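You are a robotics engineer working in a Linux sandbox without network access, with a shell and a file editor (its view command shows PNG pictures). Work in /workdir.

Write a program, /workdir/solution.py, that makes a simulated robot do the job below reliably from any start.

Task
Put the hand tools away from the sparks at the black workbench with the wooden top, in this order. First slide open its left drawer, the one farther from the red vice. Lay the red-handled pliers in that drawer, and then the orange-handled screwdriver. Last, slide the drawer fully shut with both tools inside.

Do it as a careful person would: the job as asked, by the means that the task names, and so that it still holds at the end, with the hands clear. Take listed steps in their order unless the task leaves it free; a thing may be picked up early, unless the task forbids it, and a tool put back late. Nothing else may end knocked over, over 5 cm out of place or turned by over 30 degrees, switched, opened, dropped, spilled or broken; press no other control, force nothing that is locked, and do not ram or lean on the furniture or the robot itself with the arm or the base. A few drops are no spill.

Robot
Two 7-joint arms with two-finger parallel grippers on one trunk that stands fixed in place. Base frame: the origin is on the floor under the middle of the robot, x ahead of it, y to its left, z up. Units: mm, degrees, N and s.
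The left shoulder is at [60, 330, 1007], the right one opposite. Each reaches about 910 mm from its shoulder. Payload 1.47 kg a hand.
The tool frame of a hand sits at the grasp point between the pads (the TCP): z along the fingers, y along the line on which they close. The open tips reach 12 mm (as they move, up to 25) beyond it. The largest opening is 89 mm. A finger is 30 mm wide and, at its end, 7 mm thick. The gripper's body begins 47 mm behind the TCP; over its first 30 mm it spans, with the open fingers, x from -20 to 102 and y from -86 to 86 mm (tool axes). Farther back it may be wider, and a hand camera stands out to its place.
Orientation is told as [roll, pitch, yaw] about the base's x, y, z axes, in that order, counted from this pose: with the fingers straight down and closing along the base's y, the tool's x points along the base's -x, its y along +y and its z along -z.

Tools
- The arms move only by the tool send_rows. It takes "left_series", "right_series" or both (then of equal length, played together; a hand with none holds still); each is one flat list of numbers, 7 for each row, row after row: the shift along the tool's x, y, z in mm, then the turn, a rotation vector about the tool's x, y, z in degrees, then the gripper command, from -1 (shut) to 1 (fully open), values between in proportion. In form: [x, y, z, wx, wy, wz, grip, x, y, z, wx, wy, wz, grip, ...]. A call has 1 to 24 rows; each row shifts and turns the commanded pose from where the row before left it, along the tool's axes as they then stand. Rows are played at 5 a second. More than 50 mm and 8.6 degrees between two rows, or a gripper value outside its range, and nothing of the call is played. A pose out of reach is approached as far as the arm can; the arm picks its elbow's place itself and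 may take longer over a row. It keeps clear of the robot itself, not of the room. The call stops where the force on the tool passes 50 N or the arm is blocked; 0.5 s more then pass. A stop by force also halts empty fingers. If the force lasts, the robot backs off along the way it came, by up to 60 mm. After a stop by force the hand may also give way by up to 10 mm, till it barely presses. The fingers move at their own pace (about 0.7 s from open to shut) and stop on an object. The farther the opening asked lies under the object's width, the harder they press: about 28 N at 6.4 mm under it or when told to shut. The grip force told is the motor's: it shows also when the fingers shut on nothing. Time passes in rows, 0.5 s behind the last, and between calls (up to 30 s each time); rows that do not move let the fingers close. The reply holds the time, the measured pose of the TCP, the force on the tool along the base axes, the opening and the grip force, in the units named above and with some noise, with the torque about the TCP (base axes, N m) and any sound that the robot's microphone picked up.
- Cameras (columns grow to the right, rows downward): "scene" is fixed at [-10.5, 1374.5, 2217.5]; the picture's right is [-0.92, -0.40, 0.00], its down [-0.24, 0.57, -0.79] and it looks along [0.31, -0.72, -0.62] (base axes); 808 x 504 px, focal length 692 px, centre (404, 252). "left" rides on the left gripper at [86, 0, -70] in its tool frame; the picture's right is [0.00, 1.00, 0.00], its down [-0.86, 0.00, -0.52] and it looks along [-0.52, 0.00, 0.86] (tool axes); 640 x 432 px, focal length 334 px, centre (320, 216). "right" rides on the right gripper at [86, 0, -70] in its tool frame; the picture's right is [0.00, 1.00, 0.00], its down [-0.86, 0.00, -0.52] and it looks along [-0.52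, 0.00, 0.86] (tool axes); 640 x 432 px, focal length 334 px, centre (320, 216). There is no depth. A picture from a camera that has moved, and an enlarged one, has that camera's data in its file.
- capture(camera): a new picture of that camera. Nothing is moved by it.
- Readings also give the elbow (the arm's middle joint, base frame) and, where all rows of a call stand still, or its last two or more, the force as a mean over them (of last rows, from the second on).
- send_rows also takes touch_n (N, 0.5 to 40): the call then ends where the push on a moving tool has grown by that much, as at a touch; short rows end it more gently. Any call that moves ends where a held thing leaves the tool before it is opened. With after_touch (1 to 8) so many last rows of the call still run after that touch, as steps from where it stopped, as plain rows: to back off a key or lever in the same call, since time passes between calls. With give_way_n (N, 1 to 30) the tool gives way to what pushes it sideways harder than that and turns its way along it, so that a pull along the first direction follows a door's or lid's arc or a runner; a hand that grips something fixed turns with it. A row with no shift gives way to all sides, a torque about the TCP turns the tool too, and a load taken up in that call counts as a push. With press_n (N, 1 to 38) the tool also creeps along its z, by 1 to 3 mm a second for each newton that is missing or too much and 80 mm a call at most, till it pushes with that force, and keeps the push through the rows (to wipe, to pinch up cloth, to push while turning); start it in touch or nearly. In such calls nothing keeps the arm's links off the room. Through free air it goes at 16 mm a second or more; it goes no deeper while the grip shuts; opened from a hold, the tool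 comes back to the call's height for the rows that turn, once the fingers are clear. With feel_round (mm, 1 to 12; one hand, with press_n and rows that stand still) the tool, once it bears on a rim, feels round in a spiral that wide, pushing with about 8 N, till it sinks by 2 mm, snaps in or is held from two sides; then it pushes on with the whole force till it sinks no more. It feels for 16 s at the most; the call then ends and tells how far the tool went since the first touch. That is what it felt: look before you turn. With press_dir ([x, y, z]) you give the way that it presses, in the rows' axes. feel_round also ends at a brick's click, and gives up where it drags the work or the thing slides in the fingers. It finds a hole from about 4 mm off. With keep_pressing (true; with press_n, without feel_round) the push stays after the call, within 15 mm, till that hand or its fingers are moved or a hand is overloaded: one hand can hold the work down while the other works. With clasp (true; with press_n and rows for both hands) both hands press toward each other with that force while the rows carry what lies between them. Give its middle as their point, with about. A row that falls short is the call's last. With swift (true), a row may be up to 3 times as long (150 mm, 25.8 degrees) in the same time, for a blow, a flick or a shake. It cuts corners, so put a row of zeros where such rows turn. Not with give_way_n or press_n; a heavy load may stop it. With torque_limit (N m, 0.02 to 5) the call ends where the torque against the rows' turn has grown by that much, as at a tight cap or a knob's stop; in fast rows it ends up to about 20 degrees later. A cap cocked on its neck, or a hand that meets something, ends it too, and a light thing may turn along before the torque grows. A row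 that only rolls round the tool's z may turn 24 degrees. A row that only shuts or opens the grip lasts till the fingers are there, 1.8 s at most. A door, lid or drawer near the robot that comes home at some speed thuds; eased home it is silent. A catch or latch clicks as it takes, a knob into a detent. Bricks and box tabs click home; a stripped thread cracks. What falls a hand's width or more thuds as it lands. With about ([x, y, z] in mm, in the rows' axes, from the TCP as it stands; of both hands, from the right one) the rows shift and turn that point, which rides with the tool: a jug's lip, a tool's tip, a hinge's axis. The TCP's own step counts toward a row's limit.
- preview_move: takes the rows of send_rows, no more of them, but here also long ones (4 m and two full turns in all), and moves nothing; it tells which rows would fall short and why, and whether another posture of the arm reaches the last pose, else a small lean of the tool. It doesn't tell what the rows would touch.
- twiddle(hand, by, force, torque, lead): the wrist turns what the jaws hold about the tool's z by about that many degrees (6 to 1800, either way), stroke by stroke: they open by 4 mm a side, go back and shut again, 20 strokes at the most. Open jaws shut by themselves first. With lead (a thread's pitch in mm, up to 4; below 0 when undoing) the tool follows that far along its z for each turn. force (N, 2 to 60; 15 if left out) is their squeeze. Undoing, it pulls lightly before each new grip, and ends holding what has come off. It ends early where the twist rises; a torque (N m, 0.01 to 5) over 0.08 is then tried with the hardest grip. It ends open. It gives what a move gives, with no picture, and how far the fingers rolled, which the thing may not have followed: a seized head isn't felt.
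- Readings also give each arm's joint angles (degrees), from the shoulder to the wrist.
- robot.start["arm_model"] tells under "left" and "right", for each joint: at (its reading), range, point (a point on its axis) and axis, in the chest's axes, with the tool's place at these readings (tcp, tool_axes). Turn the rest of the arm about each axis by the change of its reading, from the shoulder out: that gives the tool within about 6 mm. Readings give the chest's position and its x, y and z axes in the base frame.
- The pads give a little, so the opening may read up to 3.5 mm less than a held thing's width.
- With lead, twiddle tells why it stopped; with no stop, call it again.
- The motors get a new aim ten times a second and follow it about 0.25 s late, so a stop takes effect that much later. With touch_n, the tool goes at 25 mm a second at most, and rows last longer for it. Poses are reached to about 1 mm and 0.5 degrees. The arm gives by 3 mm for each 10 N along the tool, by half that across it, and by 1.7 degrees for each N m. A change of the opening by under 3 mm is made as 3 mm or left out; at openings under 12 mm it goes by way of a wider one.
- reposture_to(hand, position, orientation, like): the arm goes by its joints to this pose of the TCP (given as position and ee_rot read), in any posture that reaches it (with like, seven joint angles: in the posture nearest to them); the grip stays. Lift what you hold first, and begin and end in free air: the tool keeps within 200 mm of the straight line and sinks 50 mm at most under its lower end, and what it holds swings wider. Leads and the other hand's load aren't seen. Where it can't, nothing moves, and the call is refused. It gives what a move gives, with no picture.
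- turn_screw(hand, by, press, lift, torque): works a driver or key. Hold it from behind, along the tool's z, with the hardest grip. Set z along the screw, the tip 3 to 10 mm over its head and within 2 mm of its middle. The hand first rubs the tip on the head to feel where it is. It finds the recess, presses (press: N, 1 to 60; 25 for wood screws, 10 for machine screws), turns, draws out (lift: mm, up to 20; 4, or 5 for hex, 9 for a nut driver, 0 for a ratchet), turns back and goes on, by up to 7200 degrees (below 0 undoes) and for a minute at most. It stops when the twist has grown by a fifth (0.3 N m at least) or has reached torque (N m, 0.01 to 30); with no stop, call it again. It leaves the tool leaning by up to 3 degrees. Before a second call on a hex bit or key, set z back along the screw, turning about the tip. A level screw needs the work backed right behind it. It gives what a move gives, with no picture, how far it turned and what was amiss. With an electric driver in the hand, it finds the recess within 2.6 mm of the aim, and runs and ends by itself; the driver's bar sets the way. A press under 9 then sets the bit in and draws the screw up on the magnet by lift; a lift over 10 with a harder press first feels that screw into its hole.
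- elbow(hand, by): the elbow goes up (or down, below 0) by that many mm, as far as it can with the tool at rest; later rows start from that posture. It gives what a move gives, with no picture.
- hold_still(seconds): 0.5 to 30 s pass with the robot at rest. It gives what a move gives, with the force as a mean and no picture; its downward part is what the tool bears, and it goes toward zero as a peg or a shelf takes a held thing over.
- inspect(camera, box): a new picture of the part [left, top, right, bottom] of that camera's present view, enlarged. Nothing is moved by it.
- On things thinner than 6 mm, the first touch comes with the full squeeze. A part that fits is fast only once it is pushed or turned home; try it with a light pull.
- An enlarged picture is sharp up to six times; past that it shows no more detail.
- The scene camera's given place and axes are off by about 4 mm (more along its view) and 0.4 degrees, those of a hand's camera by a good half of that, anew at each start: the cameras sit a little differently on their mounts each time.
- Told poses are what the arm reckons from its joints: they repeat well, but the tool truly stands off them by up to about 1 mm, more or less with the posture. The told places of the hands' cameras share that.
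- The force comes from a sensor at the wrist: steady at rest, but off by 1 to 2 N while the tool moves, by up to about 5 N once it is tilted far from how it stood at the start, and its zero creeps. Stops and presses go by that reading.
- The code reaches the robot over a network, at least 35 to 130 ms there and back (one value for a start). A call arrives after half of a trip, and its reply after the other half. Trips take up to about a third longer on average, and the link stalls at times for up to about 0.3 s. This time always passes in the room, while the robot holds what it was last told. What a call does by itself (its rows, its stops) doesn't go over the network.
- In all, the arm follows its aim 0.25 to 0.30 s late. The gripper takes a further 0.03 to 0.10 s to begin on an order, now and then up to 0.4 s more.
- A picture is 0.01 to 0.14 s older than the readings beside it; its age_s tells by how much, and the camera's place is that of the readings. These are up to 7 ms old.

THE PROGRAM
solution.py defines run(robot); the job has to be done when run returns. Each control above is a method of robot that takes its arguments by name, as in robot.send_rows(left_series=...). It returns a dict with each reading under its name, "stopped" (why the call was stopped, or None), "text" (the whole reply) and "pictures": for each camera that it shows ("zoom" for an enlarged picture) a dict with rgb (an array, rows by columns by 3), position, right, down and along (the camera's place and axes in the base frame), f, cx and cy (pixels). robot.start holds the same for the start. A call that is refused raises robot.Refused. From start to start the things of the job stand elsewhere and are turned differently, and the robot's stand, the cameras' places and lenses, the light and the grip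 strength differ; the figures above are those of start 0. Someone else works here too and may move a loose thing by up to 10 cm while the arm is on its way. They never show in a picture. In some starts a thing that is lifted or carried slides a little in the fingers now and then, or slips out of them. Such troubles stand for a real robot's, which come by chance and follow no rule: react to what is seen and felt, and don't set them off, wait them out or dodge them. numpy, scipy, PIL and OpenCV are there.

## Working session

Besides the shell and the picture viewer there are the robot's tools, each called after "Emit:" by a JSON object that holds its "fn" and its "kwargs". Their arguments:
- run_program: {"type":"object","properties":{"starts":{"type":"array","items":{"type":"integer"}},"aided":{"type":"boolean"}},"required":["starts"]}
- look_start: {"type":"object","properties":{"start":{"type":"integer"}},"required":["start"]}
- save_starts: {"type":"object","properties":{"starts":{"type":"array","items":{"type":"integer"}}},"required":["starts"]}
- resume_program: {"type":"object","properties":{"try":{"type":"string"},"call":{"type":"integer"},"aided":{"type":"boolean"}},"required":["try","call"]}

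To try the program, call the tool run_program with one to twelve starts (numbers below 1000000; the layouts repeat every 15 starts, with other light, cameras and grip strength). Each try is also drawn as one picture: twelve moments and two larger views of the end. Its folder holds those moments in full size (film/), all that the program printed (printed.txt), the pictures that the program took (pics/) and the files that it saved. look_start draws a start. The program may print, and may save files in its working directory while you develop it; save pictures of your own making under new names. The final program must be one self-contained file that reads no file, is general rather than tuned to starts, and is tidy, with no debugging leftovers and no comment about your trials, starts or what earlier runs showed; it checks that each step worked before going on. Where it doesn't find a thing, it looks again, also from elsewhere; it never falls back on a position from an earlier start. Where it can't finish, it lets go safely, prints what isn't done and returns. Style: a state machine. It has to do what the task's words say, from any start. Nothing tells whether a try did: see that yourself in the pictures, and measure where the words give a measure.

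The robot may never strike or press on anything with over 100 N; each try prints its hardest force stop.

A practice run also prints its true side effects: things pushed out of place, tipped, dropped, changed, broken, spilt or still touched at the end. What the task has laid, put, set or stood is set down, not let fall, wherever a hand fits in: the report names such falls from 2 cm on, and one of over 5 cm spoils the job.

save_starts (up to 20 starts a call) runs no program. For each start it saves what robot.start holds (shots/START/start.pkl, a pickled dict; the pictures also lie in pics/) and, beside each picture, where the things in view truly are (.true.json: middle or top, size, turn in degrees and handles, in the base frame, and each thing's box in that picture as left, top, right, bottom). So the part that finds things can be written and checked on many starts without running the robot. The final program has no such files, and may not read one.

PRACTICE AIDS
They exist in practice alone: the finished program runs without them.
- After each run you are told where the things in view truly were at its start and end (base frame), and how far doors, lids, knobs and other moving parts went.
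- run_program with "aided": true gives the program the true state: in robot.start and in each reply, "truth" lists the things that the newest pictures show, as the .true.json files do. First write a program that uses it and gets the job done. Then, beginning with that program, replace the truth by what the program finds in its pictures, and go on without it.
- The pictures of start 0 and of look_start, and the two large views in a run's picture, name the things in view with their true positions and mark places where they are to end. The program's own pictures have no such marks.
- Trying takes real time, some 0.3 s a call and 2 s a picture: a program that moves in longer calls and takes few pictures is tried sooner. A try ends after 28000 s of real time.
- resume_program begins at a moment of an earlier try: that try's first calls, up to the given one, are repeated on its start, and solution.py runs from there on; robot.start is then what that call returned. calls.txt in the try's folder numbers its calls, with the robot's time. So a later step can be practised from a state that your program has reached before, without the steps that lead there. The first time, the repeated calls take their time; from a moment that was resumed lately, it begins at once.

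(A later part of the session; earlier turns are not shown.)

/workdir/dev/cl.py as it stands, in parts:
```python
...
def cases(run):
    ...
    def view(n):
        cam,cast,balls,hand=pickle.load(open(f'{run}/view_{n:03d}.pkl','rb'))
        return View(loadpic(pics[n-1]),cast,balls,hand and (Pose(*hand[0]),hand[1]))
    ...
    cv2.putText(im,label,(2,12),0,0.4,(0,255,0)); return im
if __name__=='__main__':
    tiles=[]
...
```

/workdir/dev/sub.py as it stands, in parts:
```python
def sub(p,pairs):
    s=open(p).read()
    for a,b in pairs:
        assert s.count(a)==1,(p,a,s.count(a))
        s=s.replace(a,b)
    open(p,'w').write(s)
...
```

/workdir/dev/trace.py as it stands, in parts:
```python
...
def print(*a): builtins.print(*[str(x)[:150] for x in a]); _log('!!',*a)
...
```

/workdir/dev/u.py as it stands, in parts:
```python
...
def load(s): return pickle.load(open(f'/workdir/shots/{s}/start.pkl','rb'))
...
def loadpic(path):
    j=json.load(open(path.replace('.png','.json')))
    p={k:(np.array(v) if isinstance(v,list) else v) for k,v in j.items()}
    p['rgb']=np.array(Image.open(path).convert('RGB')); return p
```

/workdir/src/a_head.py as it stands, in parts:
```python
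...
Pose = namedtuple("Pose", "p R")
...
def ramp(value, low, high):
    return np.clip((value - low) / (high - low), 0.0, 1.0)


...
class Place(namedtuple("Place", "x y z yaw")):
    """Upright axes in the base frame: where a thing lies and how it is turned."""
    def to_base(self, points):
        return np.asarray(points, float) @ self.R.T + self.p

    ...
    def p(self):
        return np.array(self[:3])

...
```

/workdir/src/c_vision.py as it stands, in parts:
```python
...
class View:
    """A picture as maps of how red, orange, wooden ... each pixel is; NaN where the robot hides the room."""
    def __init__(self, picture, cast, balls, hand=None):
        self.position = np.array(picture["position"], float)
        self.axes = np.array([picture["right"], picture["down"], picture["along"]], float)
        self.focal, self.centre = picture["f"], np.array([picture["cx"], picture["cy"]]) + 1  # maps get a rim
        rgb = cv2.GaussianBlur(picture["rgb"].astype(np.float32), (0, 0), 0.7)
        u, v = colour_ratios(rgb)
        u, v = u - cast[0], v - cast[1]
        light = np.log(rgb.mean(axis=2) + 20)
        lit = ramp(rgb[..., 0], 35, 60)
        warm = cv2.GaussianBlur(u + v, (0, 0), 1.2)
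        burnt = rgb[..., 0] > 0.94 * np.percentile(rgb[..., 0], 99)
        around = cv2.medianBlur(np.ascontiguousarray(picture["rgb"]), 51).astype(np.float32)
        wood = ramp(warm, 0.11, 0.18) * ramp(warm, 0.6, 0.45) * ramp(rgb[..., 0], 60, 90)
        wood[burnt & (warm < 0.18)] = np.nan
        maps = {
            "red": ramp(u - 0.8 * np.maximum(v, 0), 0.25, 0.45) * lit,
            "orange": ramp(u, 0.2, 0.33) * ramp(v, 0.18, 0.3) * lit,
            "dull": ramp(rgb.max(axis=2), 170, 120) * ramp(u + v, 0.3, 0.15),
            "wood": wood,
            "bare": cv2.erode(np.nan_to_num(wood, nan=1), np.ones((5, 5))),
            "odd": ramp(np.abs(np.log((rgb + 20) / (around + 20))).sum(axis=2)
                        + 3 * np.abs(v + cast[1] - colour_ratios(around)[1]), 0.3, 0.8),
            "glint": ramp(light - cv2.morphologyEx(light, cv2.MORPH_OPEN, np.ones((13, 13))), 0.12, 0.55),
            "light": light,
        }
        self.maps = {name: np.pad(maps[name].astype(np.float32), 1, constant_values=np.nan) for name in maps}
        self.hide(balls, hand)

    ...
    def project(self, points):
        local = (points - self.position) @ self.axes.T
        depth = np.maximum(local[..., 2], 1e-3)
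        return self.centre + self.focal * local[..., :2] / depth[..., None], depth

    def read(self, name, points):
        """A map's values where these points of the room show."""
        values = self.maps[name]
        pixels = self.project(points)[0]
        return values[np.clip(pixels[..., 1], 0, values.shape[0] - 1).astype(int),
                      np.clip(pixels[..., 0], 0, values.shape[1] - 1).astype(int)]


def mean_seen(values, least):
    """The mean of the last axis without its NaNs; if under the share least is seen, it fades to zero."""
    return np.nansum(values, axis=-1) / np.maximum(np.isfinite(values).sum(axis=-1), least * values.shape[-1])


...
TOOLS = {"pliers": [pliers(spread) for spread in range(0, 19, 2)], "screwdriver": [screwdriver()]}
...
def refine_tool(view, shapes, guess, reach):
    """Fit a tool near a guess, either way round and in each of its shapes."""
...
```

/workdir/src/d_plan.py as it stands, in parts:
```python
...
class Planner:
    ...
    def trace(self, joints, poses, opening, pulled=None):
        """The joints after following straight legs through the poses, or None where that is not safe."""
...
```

```bash
cd /workdir && for s in 4 2 14; do echo "--- $s"; grep -n "^== \|^!!\|find_tool" runs/022_start$s/trace.txt | cut -c1-170 | sed 's/pulled=[0-9.]* //' | sed -n '4,75p' | grep -v "z900 -"; done
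```

```text
--- 4
36:== leave_handle t=61.3 arm=right HandleGrip(side=1, slant=30, tilt=50) bench=[446.6 131.7   0.    0.2]
40:== check_open t=66.2 arm=right
45:== look_for_tool t=69.6 arm=right
50:   find_tool pliers z900 1.04 [ 539.4 -138.6  907.   172. ] g=-4
51:   find_tool pliers z900 1.07 [ 543.7 -144.2  907.   173. ] g=-4
52:   find_tool pliers z900 1.00 [ 540.7 -138.2  907.   174. ] g=-4
53:== reach_for_tool t=73.3 arm=right
56:== check_tool t=86.4 arm=right
58:   find_tool pliers z900 1.06 [ 541.6 -140.9  907.   174. ] g=-4
59:== near_tool t=86.4 arm=right Grasp(hold=1, facing=0, skew=12, pitch=0, roll=0) [146.6  20.6   0. ] bumps=0
62:   find_tool pliers z900 1.03 [ 552.6 -138.5  907.   169. ] g=-4
63:== take_tool t=91.2 arm=right
67:!! mischief pliers [146.6  20.6   0. ]
68:== draw_tool t=97.7 arm=right
74:== look_for_tool t=108.7 arm=right
79:   find_tool pliers z900 0.97 [ 685.5 -117.6  907.   168. ] g=-4
80:   find_tool pliers z900 1.00 [ 691.6 -122.2  907.   170. ] g=-4
81:   find_tool pliers z900 1.10 [ 689.1 -111.6  907.   167. ] g=-4
82:== reach_for_tool t=113.3 arm=right
85:== check_tool t=123.1 arm=right
87:   find_tool pliers z900 1.07 [ 690.5 -117.3  907.   170. ] g=-4
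88:== near_tool t=123.1 arm=right Grasp(hold=0, facing=0, skew=0, pitch=0, roll=0) None bumps=0
91:   find_tool pliers z900 1.07 [ 691.4 -115.3  907.   169. ] g=-4
92:== take_tool t=128.8 arm=right
96:== carry_tool t=134.8 arm=right
99:== lay_tool t=142.8 arm=right
106:== check_open t=159.7 arm=right
111:   find_tool pliers z747 1.15 [343.    6.2 754.   88. ] g=-4
112:== look_for_tool t=164.0 arm=right
117:   find_tool screwdriver z900 1.02 [789.6  35.8 915.5 155. ] g=2
118:   find_tool screwdriver z900 1.07 [801.9  38.2 915.5 153. ] g=2
119:   find_tool screwdriver z900 0.99 [795.   46.3 915.5 149. ] g=2
120:== reach_for_tool t=169.5 arm=right
123:== check_tool t=178.4 arm=left
126:== look_for_tool t=178.4 arm=left
131:   find_tool screwdriver z900 1.02 [785.4  34.7 915.5 153. ] g=2
132:   find_tool screwdriver z900 1.06 [802.5  40.  915.5 153. ] g=2
133:   find_tool screwdriver z900 0.92 [794.1  47.6 915.5 149. ] g=2
134:== reach_for_tool t=182.2 arm=left
137:== check_tool t=190.6 arm=left
140:== look_for_tool t=190.6 arm=left
145:   find_tool screwdriver z900 1.01 [785.4  34.7 915.5 153. ] g=2
146:   find_tool screwdriver z900 1.06 [801.2  38.3 915.5 152. ] g=2
147:   find_tool screwdriver z900 0.95 [794.3  46.6 915.5 149. ] g=2
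148:== reach_for_tool t=194.2 arm=left
151:== check_tool t=203.2 arm=left
154:== look_for_tool t=203.2 arm=left
159:   find_tool screwdriver z900 1.01 [790.6  36.8 915.5 157. ] g=2
160:   find_tool screwdriver z900 1.06 [800.9  37.2 915.5 152. ] g=2
161:   find_tool screwdriver z900 0.92 [794.2  46.3 915.5 149. ] g=2
162:== reach_for_tool t=206.8 arm=left
165:== check_tool t=216.9 arm=left
168:== look_for_tool t=216.9 arm=left
173:   find_tool screwdriver z900 1.02 [790.6  36.8 915.5 157. ] g=2
174:   find_tool screwdriver z900 1.06 [800.6  37.5 915.5 152. ] g=2
175:   find_tool screwdriver z900 0.71 [795.3  47.1 915.5 149. ] g=2
176:== reach_for_tool t=219.7 arm=left
179:== check_tool t=227.7 arm=left
182:== look_for_tool t=227.7 arm=left
187:   find_tool screwdriver z900 1.01 [787.4  34.7 915.5 154. ] g=2
188:   find_tool screwdriver z900 1.08 [801.1  38.  915.5 153. ] g=2
189:   find_tool screwdriver z900 0.90 [794.6  45.3 915.5 149. ] g=2
190:== reach_for_tool t=231.6 arm=left
193:== check_tool t=240.4 arm=left
196:== look_for_tool t=240.4 arm=left
201:   find_tool screwdriver z900 1.01 [790.6  36.8 915.5 157. ] g=2
--- 2
31:== leave_handle t=47.9 arm=right HandleGrip(side=1, slant=0, tilt=8.0) bench=[ 552.  -366.3    0.   -44.7]
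35:== check_open t=53.6 arm=right
40:== look_for_tool t=56.9 arm=right
45:   find_tool pliers z900 1.13 [ 483.5 -659.2  907.    97. ] g=-4
46:   find_tool pliers z900 1.03 [ 478.3 -662.7  907.    99. ] g=-4
47:   find_tool pliers z900 1.08 [ 473.5 -669.   907.    99. ] g=-4
48:== reach_for_tool t=60.7 arm=right
51:== check_tool t=71.4 arm=right
53:   find_tool pliers z900 1.08 [ 482.3 -672.5  907.   100. ] g=-4
54:== near_tool t=71.4 arm=right Grasp(hold=1, facing=0, skew=0, pitch=0, roll=0) [ -17.1 -163.1    0. ] bumps=0
57:   find_tool pliers z900 1.04 [ 484.4 -675.6  907.   100. ] g=-4
58:== take_tool t=76.7 arm=right
62:!! mischief pliers [ -17.1 -163.1    0. ]
63:== draw_tool t=82.5 arm=right
69:== look_for_tool t=94.4 arm=right
74:   find_tool pliers z900 1.14 [ 464.4 -823.   907.    99. ] g=-4
75:   find_tool pliers z900 1.13 [ 463.8 -829.1  907.    98. ] g=-4
76:   find_tool pliers z900 1.06 [ 455.2 -834.9  907.   100. ] g=-4
77:== reach_for_tool t=99.0 arm=right
80:== check_tool t=109.3 arm=right
82:   find_tool pliers z900 1.05 [ 464.3 -836.4  907.   101. ] g=-4
83:== near_tool t=109.3 arm=right Grasp(hold=1, facing=0, skew=0, pitch=0, roll=0) [35.8 93.4  0. ] bumps=0
86:   find_tool pliers z900 1.03 [ 467.3 -838.2  907.    99. ] g=-4
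87:== take_tool t=114.3 arm=right
91:== draw_tool t=120.9 arm=right
96:== look_for_tool t=129.6 arm=right
101:   find_tool pliers z900 1.15 [ 501.9 -729.7  907.    96. ] g=-4
102:   find_tool pliers z900 1.00 [ 499.2 -732.7  907.    96. ] g=-4
103:   find_tool pliers z900 1.08 [ 492.1 -740.4  907.    97. ] g=-4
104:== reach_for_tool t=134.0 arm=right
107:== check_tool t=144.3 arm=right
109:   find_tool pliers z900 1.10 [ 502.7 -740.   907.    97. ] g=-4
110:== near_tool t=144.3 arm=right Grasp(hold=0, facing=0, skew=0, pitch=0, roll=0) None bumps=0
113:   find_tool pliers z900 1.04 [ 501.2 -743.2  907.    99. ] g=-4
114:== take_tool t=149.2 arm=right
118:== carry_tool t=155.5 arm=right
121:== lay_tool t=163.2 arm=right
128:== check_open t=180.3 arm=right
133:   find_tool pliers z747 1.15 [ 397.7 -384.4  754.    42. ] g=-4
134:== look_for_tool t=183.8 arm=right
139:   find_tool screwdriver z900 1.01 [ 769.3 -600.6  915.5  143. ] g=2
140:   find_tool screwdriver z900 1.08 [ 766.5 -612.4  915.5  146. ] g=2
141:   find_tool screwdriver z900 0.89 [ 759.8 -617.5  915.5  144. ] g=2
142:== reach_for_tool t=189.3 arm=right
145:== check_tool t=202.2 arm=right
148:== look_for_tool t=202.2 arm=right
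153:   find_tool screwdriver z900 1.02 [ 767.3 -611.8  915.5  140. ] g=2
154:   find_tool screwdriver z900 1.07 [ 765.4 -611.6  915.5  149. ] g=2
155:   find_tool screwdriver z900 0.89 [ 761.6 -618.3  915.5  143. ] g=2
156:== reach_for_tool t=205.4 arm=right
159:== check_tool t=221.5 arm=right
162:== look_for_tool t=221.5 arm=right
167:   find_tool screwdriver z900 1.03 [ 767.  -610.9  915.5  140. ] g=2
168:   find_tool screwdriver z900 1.07 [ 766.9 -611.5  915.5  146. ] g=2
169:   find_tool screwdriver z900 0.90 [ 761.4 -618.2  915.5  143. ] g=2
170:== reach_for_tool t=225.6 arm=right
173:== check_tool t=237.4 arm=right
176:== look_for_tool t=237.4 arm=right
181:   find_tool screwdriver z900 1.01 [ 767.  -610.8  915.5  140. ] g=2
182:   find_tool screwdriver z900 1.06 [ 766.4 -612.6  915.5  147. ] g=2
183:   find_tool screwdriver z900 0.92 [ 761.5 -618.2  915.5  143. ] g=2
184:== reach_for_tool t=241.3 arm=right
187:== check_tool t=254.5 arm=right
189:   find_tool screwdriver z900 0.77 [ 766.7 -615.6  915.5  147. ] g=2
190:== near_tool t=254.5 arm=right Grasp(hold=3, facing=180, skew=0, pitch=24, roll=0) [146.6 -20.6   0. ] bumps=0
193:   find_tool screwdriver z900 0.65 [ 765.9 -618.   915.5  145. ] g=2
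194:== take_tool t=257.8 arm=right
198:!! mischief screwdriver [146.6 -20.6   0. ]
199:== draw_tool t=264.3 arm=right
--- 14
32:== leave_handle t=49.9 arm=right HandleGrip(side=1, slant=0, tilt=8.0) bench=[649.  131.    0.   -0.1]
36:== check_open t=56.3 arm=right
41:== look_for_tool t=59.4 arm=right
46:   find_tool pliers z900 1.04 [ 765.4 -403.4  907.    48. ] g=-4
47:   find_tool pliers z900 1.14 [ 771.4 -414.4  907.    48. ] g=-4
48:   find_tool pliers z900 1.08 [ 768.  -415.7  907.    48. ] g=-4
49:== reach_for_tool t=63.5 arm=right
52:== check_tool t=72.7 arm=right
54:   find_tool pliers z900 1.00 [ 769.7 -413.7  907.    48. ] g=-4
55:== near_tool t=72.7 arm=right Grasp(hold=2, facing=0, skew=0, pitch=0, roll=0) [-12.1 115.4   0. ] bumps=0
58:   find_tool pliers z900 1.00 [ 770.3 -415.2  907.    47. ] g=-4
59:== take_tool t=78.3 arm=right
63:!! mischief pliers [-12.1 115.4   0. ]
64:== draw_tool t=84.6 arm=right
70:== look_for_tool t=94.2 arm=right
75:   find_tool pliers z900 0.90 [ 757.8 -290.5  907.    46. ] g=-4
76:   find_tool pliers z900 1.13 [ 761.9 -303.4  907.    45. ] g=-4
77:   find_tool pliers z900 1.12 [ 758.9 -304.1  907.    45. ] g=-4
78:== reach_for_tool t=97.2 arm=right
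81:== check_tool t=105.1 arm=right
83:   find_tool pliers z900 1.09 [ 763.8 -302.5  907.    46. ] g=-4
84:== near_tool t=105.1 arm=right Grasp(hold=0, facing=0, skew=24, pitch=24, roll=0) None bumps=0
87:   find_tool pliers z900 1.09 [ 762.9 -302.8  907.    44. ] g=-4
88:== take_tool t=110.9 arm=right
92:== carry_tool t=117.3 arm=right
96:== lay_tool t=126.5 arm=right
103:== check_open t=144.0 arm=right
108:   find_tool pliers z747 1.15 [540.    0.1 754.   82. ] g=-4
109:== look_for_tool t=148.7 arm=right
114:   find_tool screwdriver z900 0.85 [ 768.  -157.6  915.5   65. ] g=2
115:   find_tool screwdriver z900 0.77 [ 773.3 -175.3  915.5 -122. ] g=2
116:   find_tool screwdriver z900 0.71 [ 767.4 -170.4  915.5 -123. ] g=2
117:== reach_for_tool t=154.7 arm=right
120:== check_tool t=164.7 arm=right
122:   find_tool screwdriver z900 0.76 [ 775.4 -176.7  915.5 -119. ] g=2
123:== reach_for_tool t=164.7 arm=right
126:== check_tool t=172.1 arm=right
129:== look_for_tool t=172.1 arm=right
134:   find_tool screwdriver z900 0.84 [ 766.5 -157.   915.5   64. ] g=2
135:   find_tool screwdriver z900 0.77 [ 773.6 -176.7  915.5 -121. ] g=2
136:   find_tool screwdriver z900 0.80 [ 770.  -172.3  915.5 -122. ] g=2
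137:== reach_for_tool t=176.5 arm=right
140:== check_tool t=186.7 arm=right
142:   find_tool screwdriver z900 0.83 [ 776.2 -170.3  915.5   62. ] g=2
143:== near_tool t=186.7 arm=right Grasp(hold=2, facing=0, skew=-16, pitch=24, roll=0) [-42.  -72.7   0. ] bumps=0
146:   find_tool screwdriver z900 0.71 [ 781.  -173.7  915.5   64. ] g=2
147:== take_tool t=191.6 arm=right
151:!! take_tool: the fingers did not close on the screwdriver
152:== recover t=198.0 arm=right
156:== check_open t=201.5 arm=right
161:== look_for_tool t=206.7 arm=right
166:   find_tool screwdriver z900 0.82 [ 766.5 -158.   915.5   66. ] g=2
167:   find_tool screwdriver z900 0.80 [ 772.8 -176.4  915.5 -121. ] g=2
168:   find_tool screwdriver z900 0.73 [ 767.6 -169.4  915.5 -122. ] g=2
169:== reach_for_tool t=209.9 arm=right
172:== check_tool t=220.9 arm=right
174:   find_tool screwdriver z900 0.69 [ 775.8 -175.5  915.5 -119. ] g=2
175:== reach_for_tool t=220.9 arm=right
178:== check_tool t=232.1 arm=right
181:== look_for_tool t=232.1 arm=right
186:   find_tool screwdriver z900 0.85 [ 767.  -156.6  915.5   65. ] g=2
187:   find_tool screwdriver z900 0.79 [ 773.  -176.6  915.5 -121. ] g=2
188:   find_tool screwdriver z900 0.76 [ 769.1 -171.3  915.5 -124. ] g=2
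189:== reach_for_tool t=235.9 arm=right
192:== check_tool t=245.4 arm=right
194:   find_tool screwdriver z900 0.82 [ 778.8 -168.7  915.5   60. ] g=2
195:== near_tool t=245.4 arm=right Grasp(hold=2, facing=0, skew=-16, pitch=24, roll=0) [-46.  -79.7   0. ] bumps=0
198:   find_tool screwdriver z900 0.69 [ 779.1 -174.   915.5   67. ] g=2
199:== take_tool t=250.4 arm=right
203:!! take_tool: the fingers did not close on the screwdriver
```

View /workdir/runs/022_start4/film.png

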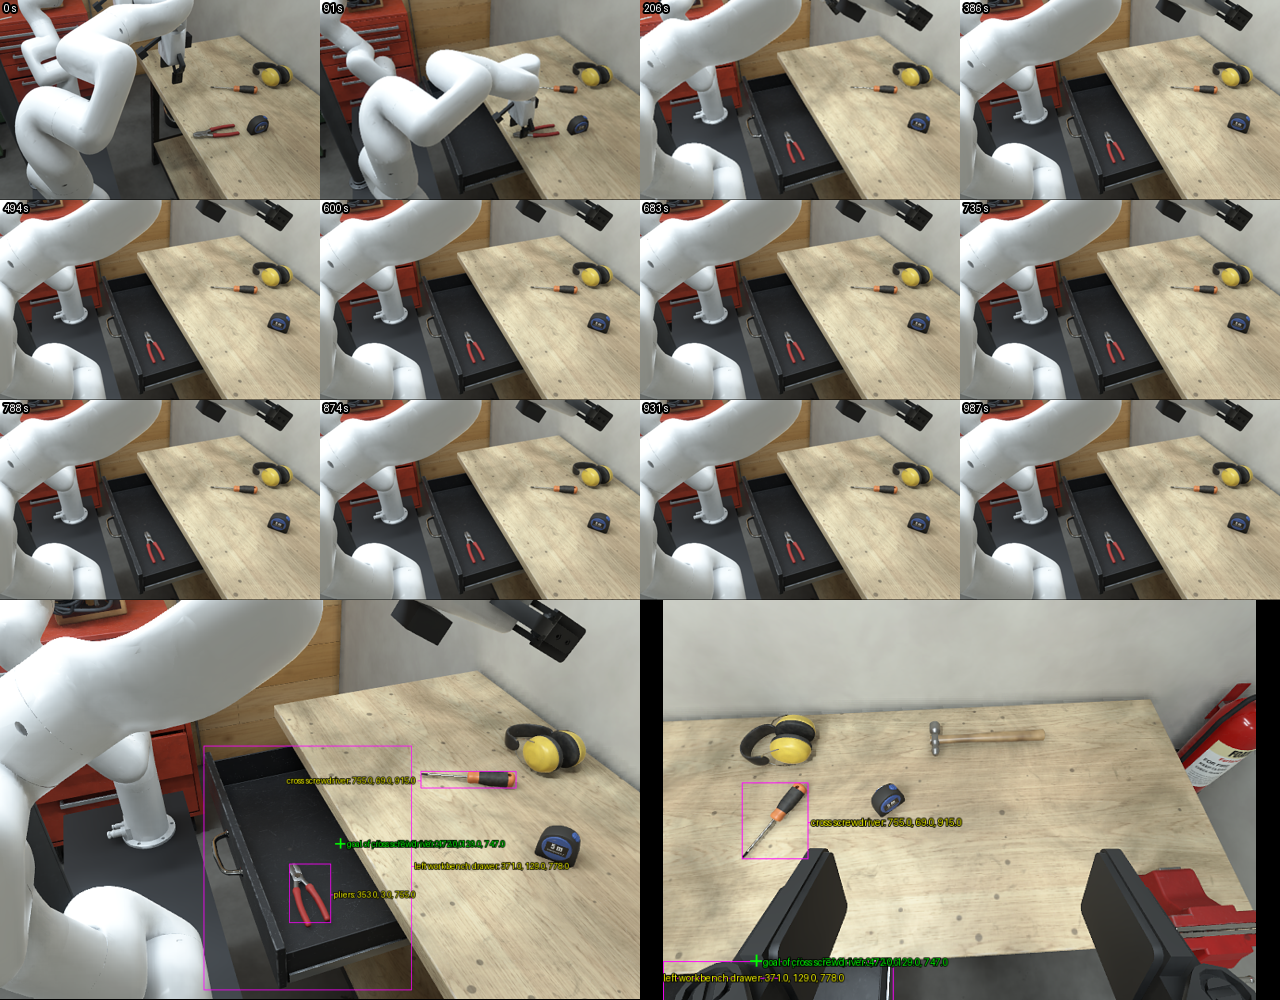

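```bash
cd /workdir && cat > dev/vw.py <<'E'
"""vw.py RUN n n n ... : montage of the program's views by number"""
import sys,glob,os
from PIL import Image,ImageDraw
tiles=[]
for a in sys.argv[1:]:
    if not a.isdigit(): run=a; pics=[f for f in sorted(glob.glob(f'/workdir/runs/{a}/pics/*.png')) if not os.path.basename(f).startswith('000')]; continue
    t=Image.open(pics[int(a)-1]).convert('RGB').resize((512,346)); ImageDraw.Draw(t).text((4,4),f'{run} {a}',fill=(0,255,255)); tiles.append(t)
M=Image.new('RGB',(512*3,346*((len(tiles)+2)//3)))
for k,t in enumerate(tiles): M.paste(t,(k%3*512,k//3*346))
M.save('/workdir/pics/m.png')
E
sed -n '56,100p' runs/022_start4/trace.txt | cut -c1-190; sed -n '109,150p' runs/022_start14/trace.txt | grep view; sed -n '120,126p' runs/022_start4/trace.txt | grep view
```

```text
== check_tool t=86.4 pulled=274.0 arm=right
   view 12 right
   find_tool pliers z900 1.06 [ 541.6 -140.9  907.   174. ] g=-4
== near_tool t=86.4 pulled=274.0 arm=right Grasp(hold=1, facing=0, skew=12, pitch=0, roll=0) [146.6  20.6   0. ] bumps=0
   rows r n=15 4 p=[ 476.7 -133.1  951.4] err=[0.7 0.9 0.1] F=[0.2 0.  0.1] w=57.6 g=0.0 q=[  25   -1    0  120    0   60 -161]  
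   view 13 right
   find_tool pliers z900 1.03 [ 552.6 -138.5  907.   169. ] g=-4
== take_tool t=91.2 pulled=274.0 arm=right
   rows r n=3 4 p=[ 488.9 -125.2  951.1] err=[ 1.1  0.7 -0.2] F=[ 0.1 -0.1  0.2] w=57.6 g=0.1 q=[  25    2    0  117    0   61 -156]  
   rows r n=9 3 p=[ 488.1 -125.5  924.8] err=[ 0.3  0.4 -0.5] F=[0.1 0.  0.1] w=57.2 g=0.1 q=[  25    4    0  120    0   57 -156]  
   rows r n=1  p=[ 488.3 -125.6  925.1] err=[ 0.5  0.3 -0.2] F=[0.1 0.2 0.2] w=27.6 g=20.8 q=[  25    4    0  120    0   57 -156]  
!! mischief pliers [146.6  20.6   0. ]
== draw_tool t=97.7 pulled=274.0 arm=right
   rows r n=24 6 p=[ 600.5 -109.4  926.7] err=[ 0.3  0.8 -0.6] F=[-1.7  0.  -0.9] w=27.2 g=20.9 q=[  22   24    0   92    0   64 -159]  
   rows r n=7 6 p=[ 635.3 -105.   926.7] err=[ 0.9  0.3 -0.6] F=[-0.7  0.2 -1. ] w=27.2 g=20.0 q=[  21   31    0   81    0   68 -160]  
   rows r n=1  p=[ 634.8 -104.9  927.2] err=[ 0.4  0.4 -0.1] F=[-0.1 -0.2  0. ] w=67.6 g=0.0 q=[  21   31    0   81    0   68 -160]  
   rows r n=2  p=[ 635.  -104.6  942.8] err=[0.6 0.7 0.5] F=[ 0.1 -0.2 -0.3] w=67.6 g=0.0 q=[  21   30    0   80    0   70 -160]  
   rows r n=4  p=[ 628.5 -106.8 1025.5] err=[0.4 1.  0.5] F=[-0.3  0.1  0.1] w=67.6 g=0.2 q=[  21   28    1   69   -1   83 -159]  
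== look_for_tool t=108.7 pulled=274.0 arm=right
   post r p=[ 443.8 -352.5 1458.4] q=[ -4 -35   0  95   1  60   0] dq=0.9 
   view 14 scene
   view 15 right
   view 16 left
   find_tool pliers z900 0.97 [ 685.5 -117.6  907.   168. ] g=-4
   find_tool pliers z900 1.00 [ 691.6 -122.2  907.   170. ] g=-4
   find_tool pliers z900 1.10 [ 689.1 -111.6  907.   167. ] g=-4
== reach_for_tool t=113.3 pulled=274.0 arm=right
   post r p=[ 641.3 -130.4 1024.6] q=[  19   29    0   68    0   83 -148] dq=0.5 
   rows r n=1  p=[ 641.  -130.4 1024.8] err=[ 0.1  0.  -0.1] F=[ 0.  -0.1  0.3] w=75.7 g=0.1 q=[  19   29    1   68    0   83 -148]  
== check_tool t=123.1 pulled=274.0 arm=right
   view 17 right
   find_tool pliers z900 1.07 [ 690.5 -117.3  907.   170. ] g=-4
== near_tool t=123.1 pulled=274.0 arm=right Grasp(hold=0, facing=0, skew=0, pitch=0, roll=0) None bumps=0
   rows r n=19 4 p=[ 693.8 -118.1  949.1] err=[-0.7 -0.1  0.2] F=[-0.1 -0.2  0.3] w=75.7 g=0.1 q=[  18   44    2   56   -1   80 -151]  
   view 18 right
   find_tool pliers z900 1.07 [ 691.4 -115.3  907.   169. ] g=-4
== take_tool t=128.8 pulled=274.0 arm=right
   rows r n=1 4 p=[ 695.2 -116.2  949.3] err=[-0.1 -0.2  0.4] F=[-0.1 -0.1  0.2] w=75.7 g=0.0 q=[  18   45    2   55   -1   80 -150]  
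   rows r n=9 3 p=[ 694.9 -116.1  923.3] err=[-0.4 -0.1  0.4] F=[ 0.1 -0.2  0. ] w=75.7 g=0.1 q=[  18   45    2   59   -1   76 -150]  
   rows r n=1  p=[ 695.4 -116.3  923. ] err=[ 0.1 -0.3  0.1] F=[ 0.4 -0.5  0.5] w=51.6 g=20.6 q=[  18   45    2   59   -1   76 -150]  
== carry_tool t=134.8 pulled=274.0 arm=right
   rows r n=9  p=[ 642.3 -133.4 1008.2] err=[-0.9  0.2 -0.2] F=[ 0.1 -0.4 -1.8] w=51.2 g=21.1 q=[  17   29    3   71   -1   80 -150]  
   rows r n=24  p=[ 345.9    1.3 1008.7] err=[-0.2 -0.9  0.3] F=[ 0.1 -0.2 -2. ] w=51.6 g=20.2 q=[ 45  -8   4 118   0  69 -42]  
== lay_tool t=142.8 pulled=274.0 arm=right
   rows r n=24 5 p=[345.8   2.  888.5] err=[-0.3 -0.2 -1. ] F=[ 0.  -0.2 -1.8] w=51.6 g=20.8 q=[ 44   0   5 131   0  49 -41]  
   view 20 scene
   view 21 right
   view 22 left
   view 23 right
   view 24 right
   view 25 scene
   view 26 right
   view 27 left
   view 28 right
   view 29 right
   view 23 left
```

```bash
cd /workdir && python3 dev/vw.py 022_start4 12 15 17 23 022_start14 20 21 23 24 28
```

```text
(no output)
```

View /workdir/pics/m.png

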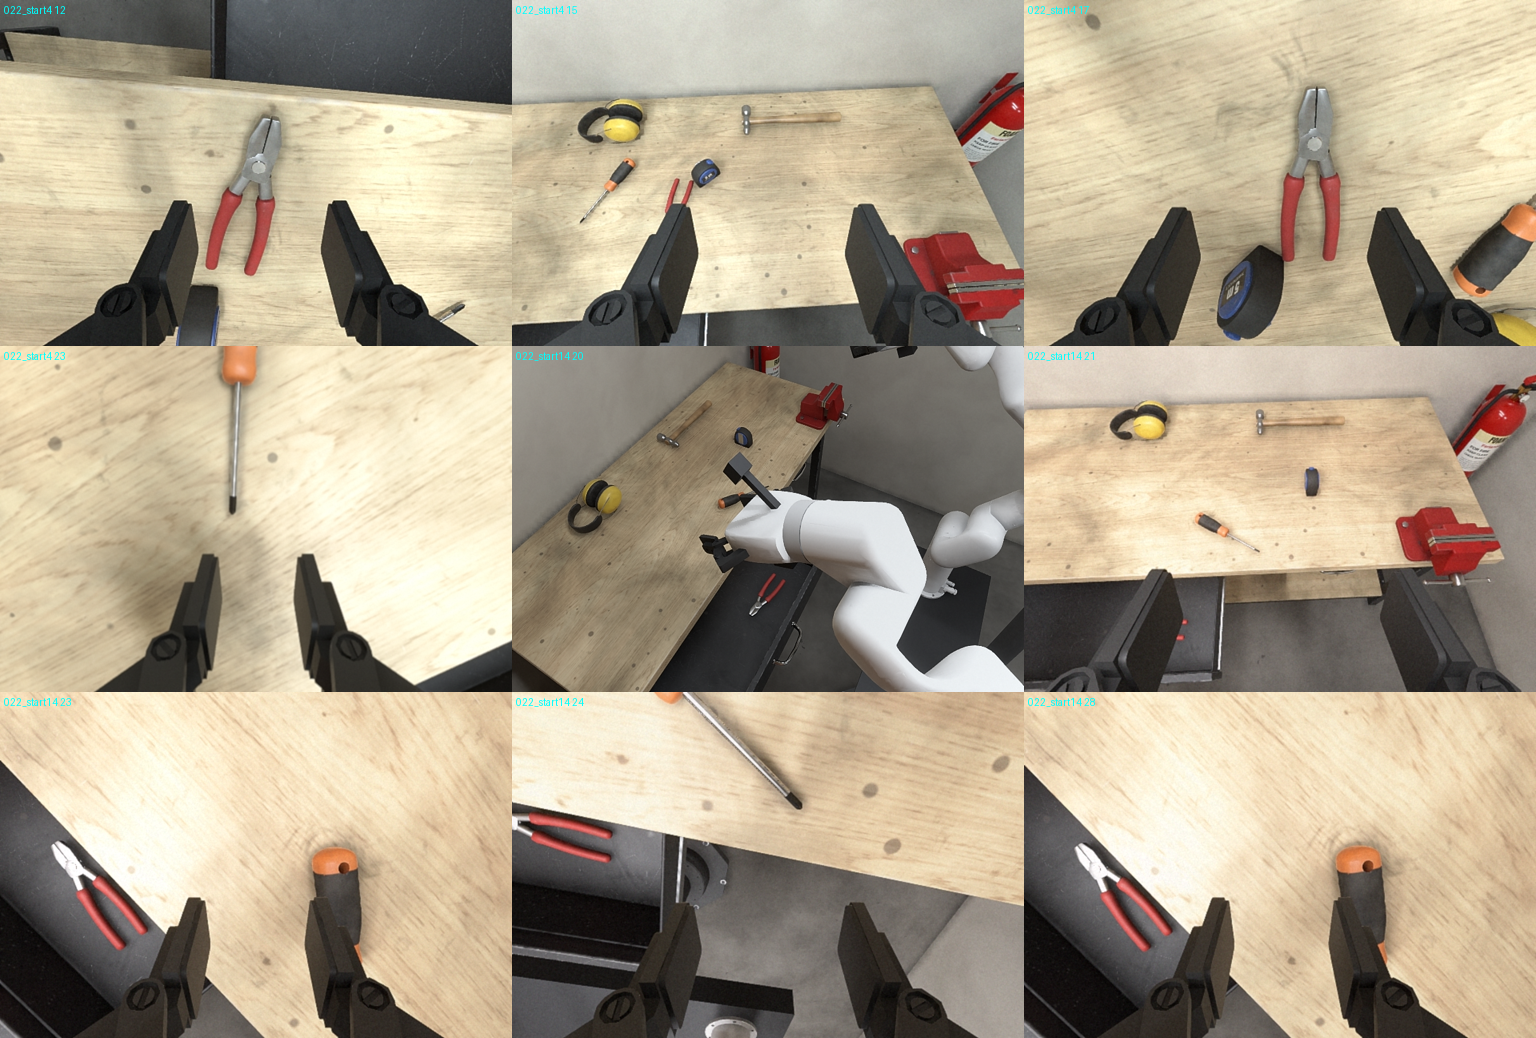

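```bash
cd /workdir/dev && cat > t2.py <<'E'
import sys,glob,os,pickle,re
from cl import *
np.set_printoptions(precision=2,suppress=True,linewidth=170)
def views(run):
    pics=[f for f in sorted(glob.glob(run+'/pics/*.png')) if not os.path.basename(f).startswith('000')]
    def view(n):
        cam,cast,balls,hand=pickle.load(open(f'{run}/view_{n:03d}.pkl','rb'))
        v=View(loadpic(pics[n-1]),cast,balls,hand and (Pose(*hand[0]),hand[1])); v.cast=cast; v.cam=cam; v.rgb=loadpic(pics[n-1])['rgb']; return v
    return view
if __name__=='__main__':
    run='/workdir/runs/022_start14'; V=views(run); tool=TOOLS['screwdriver'][0]; tiles=[]
    for n in (20,21,22,23):
        v=V(n); f=refine_tool(v,[tool],Place(773,-175,915.5,-120),20)
        print(n,v.cam,np.array(v.cast),round(f.score,2),np.array(f.place),np.array([mean_seen(v.read(m,f.place.to_base(p)),0.6) for m,p,w in tool.looks]))
        c=v.project(f.place.p)[0].astype(int); r=70 if n!=23 else 140
        crop=lambda a:cv2.resize(np.pad(a,((300,300),(300,300))+((0,0),)*(a.ndim-2))[c[1]+300-r:c[1]+300+r,c[0]+300-r:c[0]+300+r],(280,280),interpolation=0)
        tiles.append(np.hstack([crop(v.rgb)]+[np.repeat((np.nan_to_num(crop(v.maps[m]),nan=.5)*255).astype(np.uint8)[...,None],3,2) for m in('orange','dull','odd')]))
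    Image.fromarray(np.vstack(tiles)).save('/workdir/pics/m.png')
E
python3 t2.py; cd ..; grep -h "find_tool screwdriver z900 [01]" runs/01[678]*/trace.txt | awk '{print $4}' | sort -n | awk '{a[NR]=$1} END{print NR,a[1],a[int(NR*.02)],a[int(NR*.1)],a[int(NR*.5)]}'; for r in 016 017 018; do python3 dev/review.py $r | cut -c1-45; done | awk '{print $5,$7}' | sort -n | head -5; cd dev; python3 t2.py >/dev/null
```

```text
20 scene [0.01 0.03] 0.85 [ 767.  -157.   915.5   64. ] [0.69 1.   0.91 0.   0.98 0.03 0.24 0.   0.  ]
21 right [0.05 0.05] 0.76 [ 773.  -176.   915.5 -123. ] [0.51 0.66 0.84 0.   0.44 0.   0.   0.49 0.  ]
22 left [0.09 0.08] 0.7 [ 769.  -171.   915.5 -123. ] [0.81 0.12 0.8  0.   0.02 0.02 0.   0.9  0.  ]
23 right [0.05 0.05] 0.76 [ 775.  -177.   915.5 -119. ] [1.   0.3  0.93 0.   0.56 0.11 0.   0.   0.  ]
208 0.66 0.70 0.86 1.02
0.79 1.15
0.8 0.83
0.92 1.15
0.92 1.15
0.93 1.11
```

View /workdir/pics/m.png

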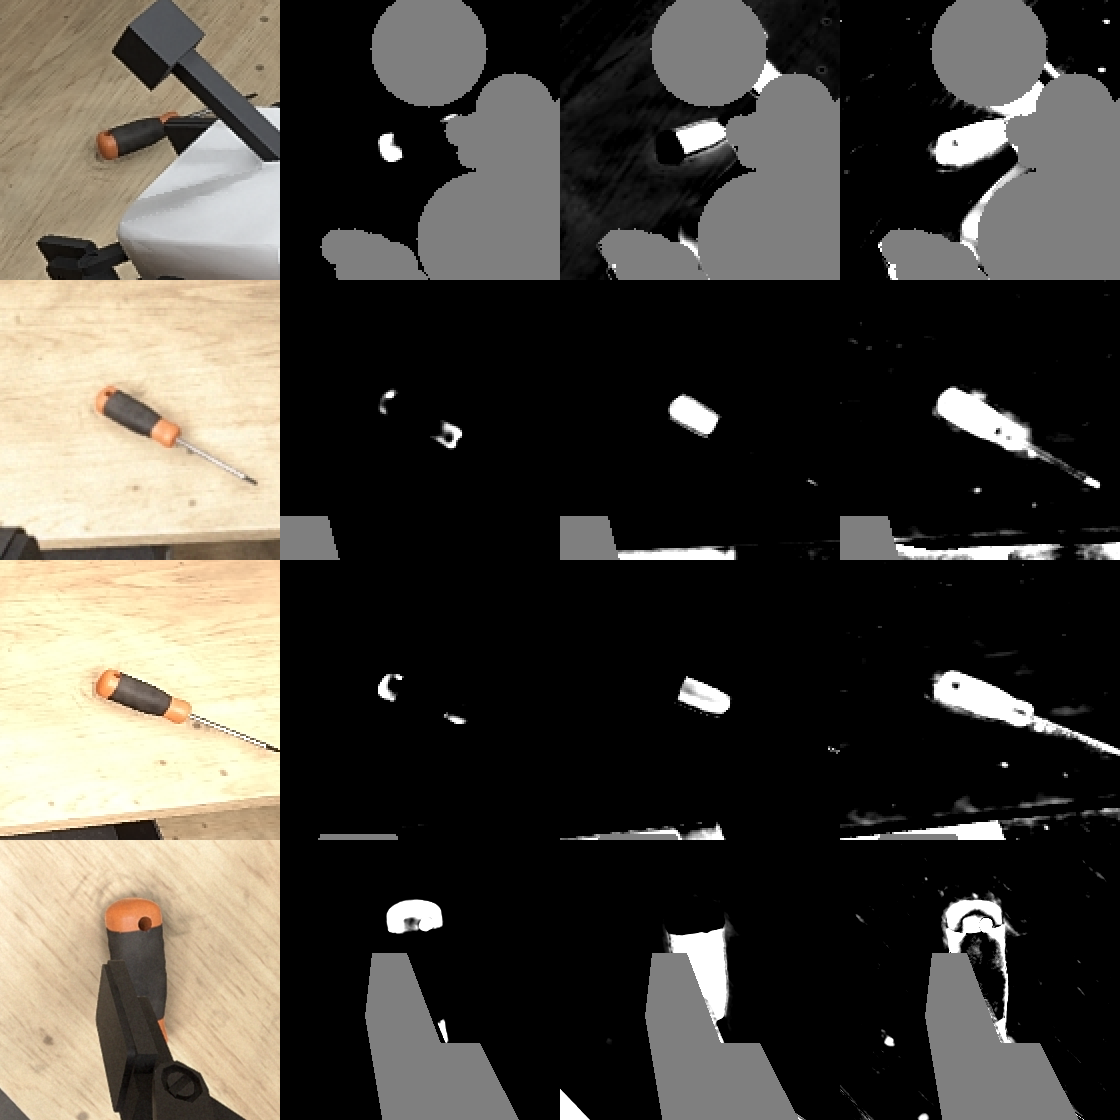

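```bash
cd /workdir/dev && cp ../src/c_vision.py /tmp/c_old.py && python3 - <<'E'
from sub import *
sub('/workdir/src/c_vision.py',[
("""        lit = ramp(rgb[..., 0], 35, 60)
""","""        lit = ramp(rgb[..., 0], 35, 60)
        paling = 1 + 0.5 * ramp(rgb[..., 0], 190, 245)    # overexposure washes colours out
"""),
("""ramp(u, 0.2, 0.33) * ramp(v, 0.18, 0.3) * lit,""","""ramp(paling * u, 0.2, 0.33) * ramp(paling * v, 0.18, 0.3) * lit,"""),
])
E
cat > t3.py <<'E'
import sys,glob,os,pickle,re,numpy as np
from u import loadpic
from multiprocessing import Pool
def ns(c):
    d={}; exec(''.join(open(f).read() for f in ('/workdir/src/a_head.py','/workdir/src/b_arm.py',c)),d); return d
O,N=ns('/tmp/c_old.py'),ns('/workdir/src/c_vision.py')
def one(run):
    if not os.path.exists(run+'/view_001.pkl'): return []
    L=open(run+'/trace.txt').read().split('\n'); pics=[f for f in sorted(glob.glob(run+'/pics/*.png')) if not os.path.basename(f).startswith('000')]
    out=[]; st=None; B=None; cnt=0
    for l in L:
        if l.startswith('== '): st=l.split()[1]; pulled=float(re.search(r'pulled=(\S+)',l).group(1))
        m=re.match(r'== (open_drawer|leave_handle).*bench=\[(.*)\]',l)
        if m: B=np.array(m.group(2).split(),float)
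        m=re.match(r'   view (\d+)',l)
        if m and B is not None and st in('look_for_tool','check_tool','near_tool','take_tool','check_open') and cnt<22:
            n=int(m.group(1)); cnt+=1; cam,cast,balls,hand=pickle.load(open(f'{run}/view_{n:03d}.pkl','rb')); pic=loadpic(pics[n-1]); r=[]
            for d in(O,N):
                v=d['View'](pic,cast,balls,hand and (d['Pose'](*hand[0]),hand[1])); b=d['Place'](*B)
                f=d['find_tool'](v,'screwdriver',b,(-40,650),(-800,440),900.)
                g=d['find_tool'](v,'screwdriver',b,(54-pulled,250),(-280,280),747.) if st=='check_open' else None
                r.append([x and (x.score,*x.place) for x in(f,g)])
            out+=[(run.split('/')[-1],n,cam,st,k,r[0][k],r[1][k]) for k in(0,1) if r[0][k] or r[1][k]]
    return out
if __name__=='__main__':
    runs=sorted(sum([glob.glob('/workdir/runs/'+g) for g in sys.argv[1:]],[]))
    with Pool(2) as p: R=sum(p.map(one,runs,1),[])
    pickle.dump(R,open('/tmp/t3.pkl','wb'))
    both=[r for r in R if r[5] and r[6]]
    print(len(both),np.percentile([r[5][0] for r in both],[0,2,10,25,50]).round(2),np.percentile([r[6][0] for r in both],[0,2,10,25,50]).round(2))
    for r in R:
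        a,b=r[5],r[6]
        if not(a and b) or np.hypot(a[1]-b[1],a[2]-b[2])>5 or abs((a[4]-b[4]+180)%360-180)>5 or b[0]<a[0]-0.05: print(*r[:5],a and np.round(a,2).tolist(),b and np.round(b,2).tolist())
E
time timeout 570 python3 t3.py '016*' '018*' 022_start14
```

```text
224 [0.65 0.68 0.76 0.89 0.99] [0.69 0.72 0.84 0.95 1.05]
016_start1005 11 left look_for_tool 0 None [0.88, 785.57, -27.87, 915.5, 147.0]
016_start1005 17 left look_for_tool 0 None [0.71, 785.07, -25.17, 915.5, 148.0]
016_start1008 11 left look_for_tool 0 [0.9, 739.53, -144.9, 915.5, 75.0] [0.96, 743.85, -153.58, 915.5, -118.0]
016_start1008 19 left look_for_tool 0 [0.89, 739.25, -145.62, 915.5, 76.0] [0.95, 738.35, -151.34, 915.5, -115.0]
016_start1008 25 left look_for_tool 0 [0.89, 737.69, -146.28, 915.5, 75.0] [0.95, 738.53, -152.13, 915.5, -115.0]
016_start1010 23 right look_for_tool 0 None [0.67, 845.21, 350.49, 915.5, -130.0]
016_start1051 14 right check_open 1 [0.71, 691.47, 20.0, 762.5, -33.0] [0.74, 685.39, -28.32, 762.5, 22.0]
016_start1051 17 left look_for_tool 0 [0.75, 658.64, 40.16, 915.5, -17.0] [0.99, 663.87, 36.93, 915.5, -16.0]
016_start1096 8 left check_open 1 None [0.66, 682.36, -1.13, 762.5, -5.0]
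016_start1096 11 left look_for_tool 0 [0.79, 661.64, 46.93, 915.5, -14.0] [1.02, 669.48, 45.52, 915.5, -15.0]
016_start24 16 scene look_for_tool 0 [0.87, 714.54, -137.51, 915.5, 79.0] [0.98, 717.61, -142.44, 915.5, 81.0]
016_start24 22 scene look_for_tool 0 [0.88, 713.2, -138.14, 915.5, 79.0] [0.99, 717.27, -141.95, 915.5, 81.0]
018_start121 8 left check_open 1 [0.71, 677.64, -23.36, 762.5, 17.0] [0.7, 676.72, 1.22, 762.5, -13.0]
018_start121 14 right check_open 1 [0.74, 675.46, -9.74, 762.5, 10.0] [0.72, 681.47, 21.55, 762.5, -30.0]
018_start122 11 left look_for_tool 0 [0.82, 763.3, -604.97, 915.5, 145.0] [0.94, 769.3, -610.59, 915.5, 144.0]
018_start122 15 scene look_for_tool 0 [0.92, 770.61, -605.62, 915.5, 142.0] [0.93, 769.75, -612.15, 915.5, 140.0]
018_start126 11 left look_for_tool 0 [0.84, 750.48, -382.72, 915.5, -143.0] [0.99, 751.76, -387.75, 915.5, -133.0]
018_start127 15 scene look_for_tool 0 [0.99, 679.56, 2.72, 915.5, 168.0] [1.01, 684.23, 7.38, 915.5, 173.0]
018_start128 11 left look_for_tool 0 [0.83, 501.97, -391.11, 915.5, -62.0] [0.87, 499.46, -383.42, 915.5, 120.0]
018_start128 17 left look_for_tool 0 [0.82, 501.52, -389.97, 915.5, -62.0] [0.87, 498.53, -384.25, 915.5, 121.0]
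018_start129 11 left look_for_tool 0 [0.86, 721.54, -139.74, 915.5, 79.0] [1.02, 724.95, -143.8, 915.5, 81.0]
022_start14 16 left look_for_tool 0 [0.73, 767.84, -168.25, 915.5, -123.0] [0.87, 771.66, -172.97, 915.5, -124.0]
022_start14 21 right look_for_tool 0 [0.76, 772.12, -175.54, 915.5, -122.0] [1.05, 777.11, -174.72, 915.5, -123.0]
022_start14 23 right check_tool 0 [0.75, 775.41, -176.82, 915.5, -119.0] [0.78, 776.14, -170.67, 915.5, 62.0]
022_start14 29 right near_tool 0 [0.69, 776.92, -170.64, 915.5, 60.0] [0.71, 779.9, -173.3, 915.5, 66.0]
real	5m3.421s
user	6m37.190s
sys	0m3.989s
```

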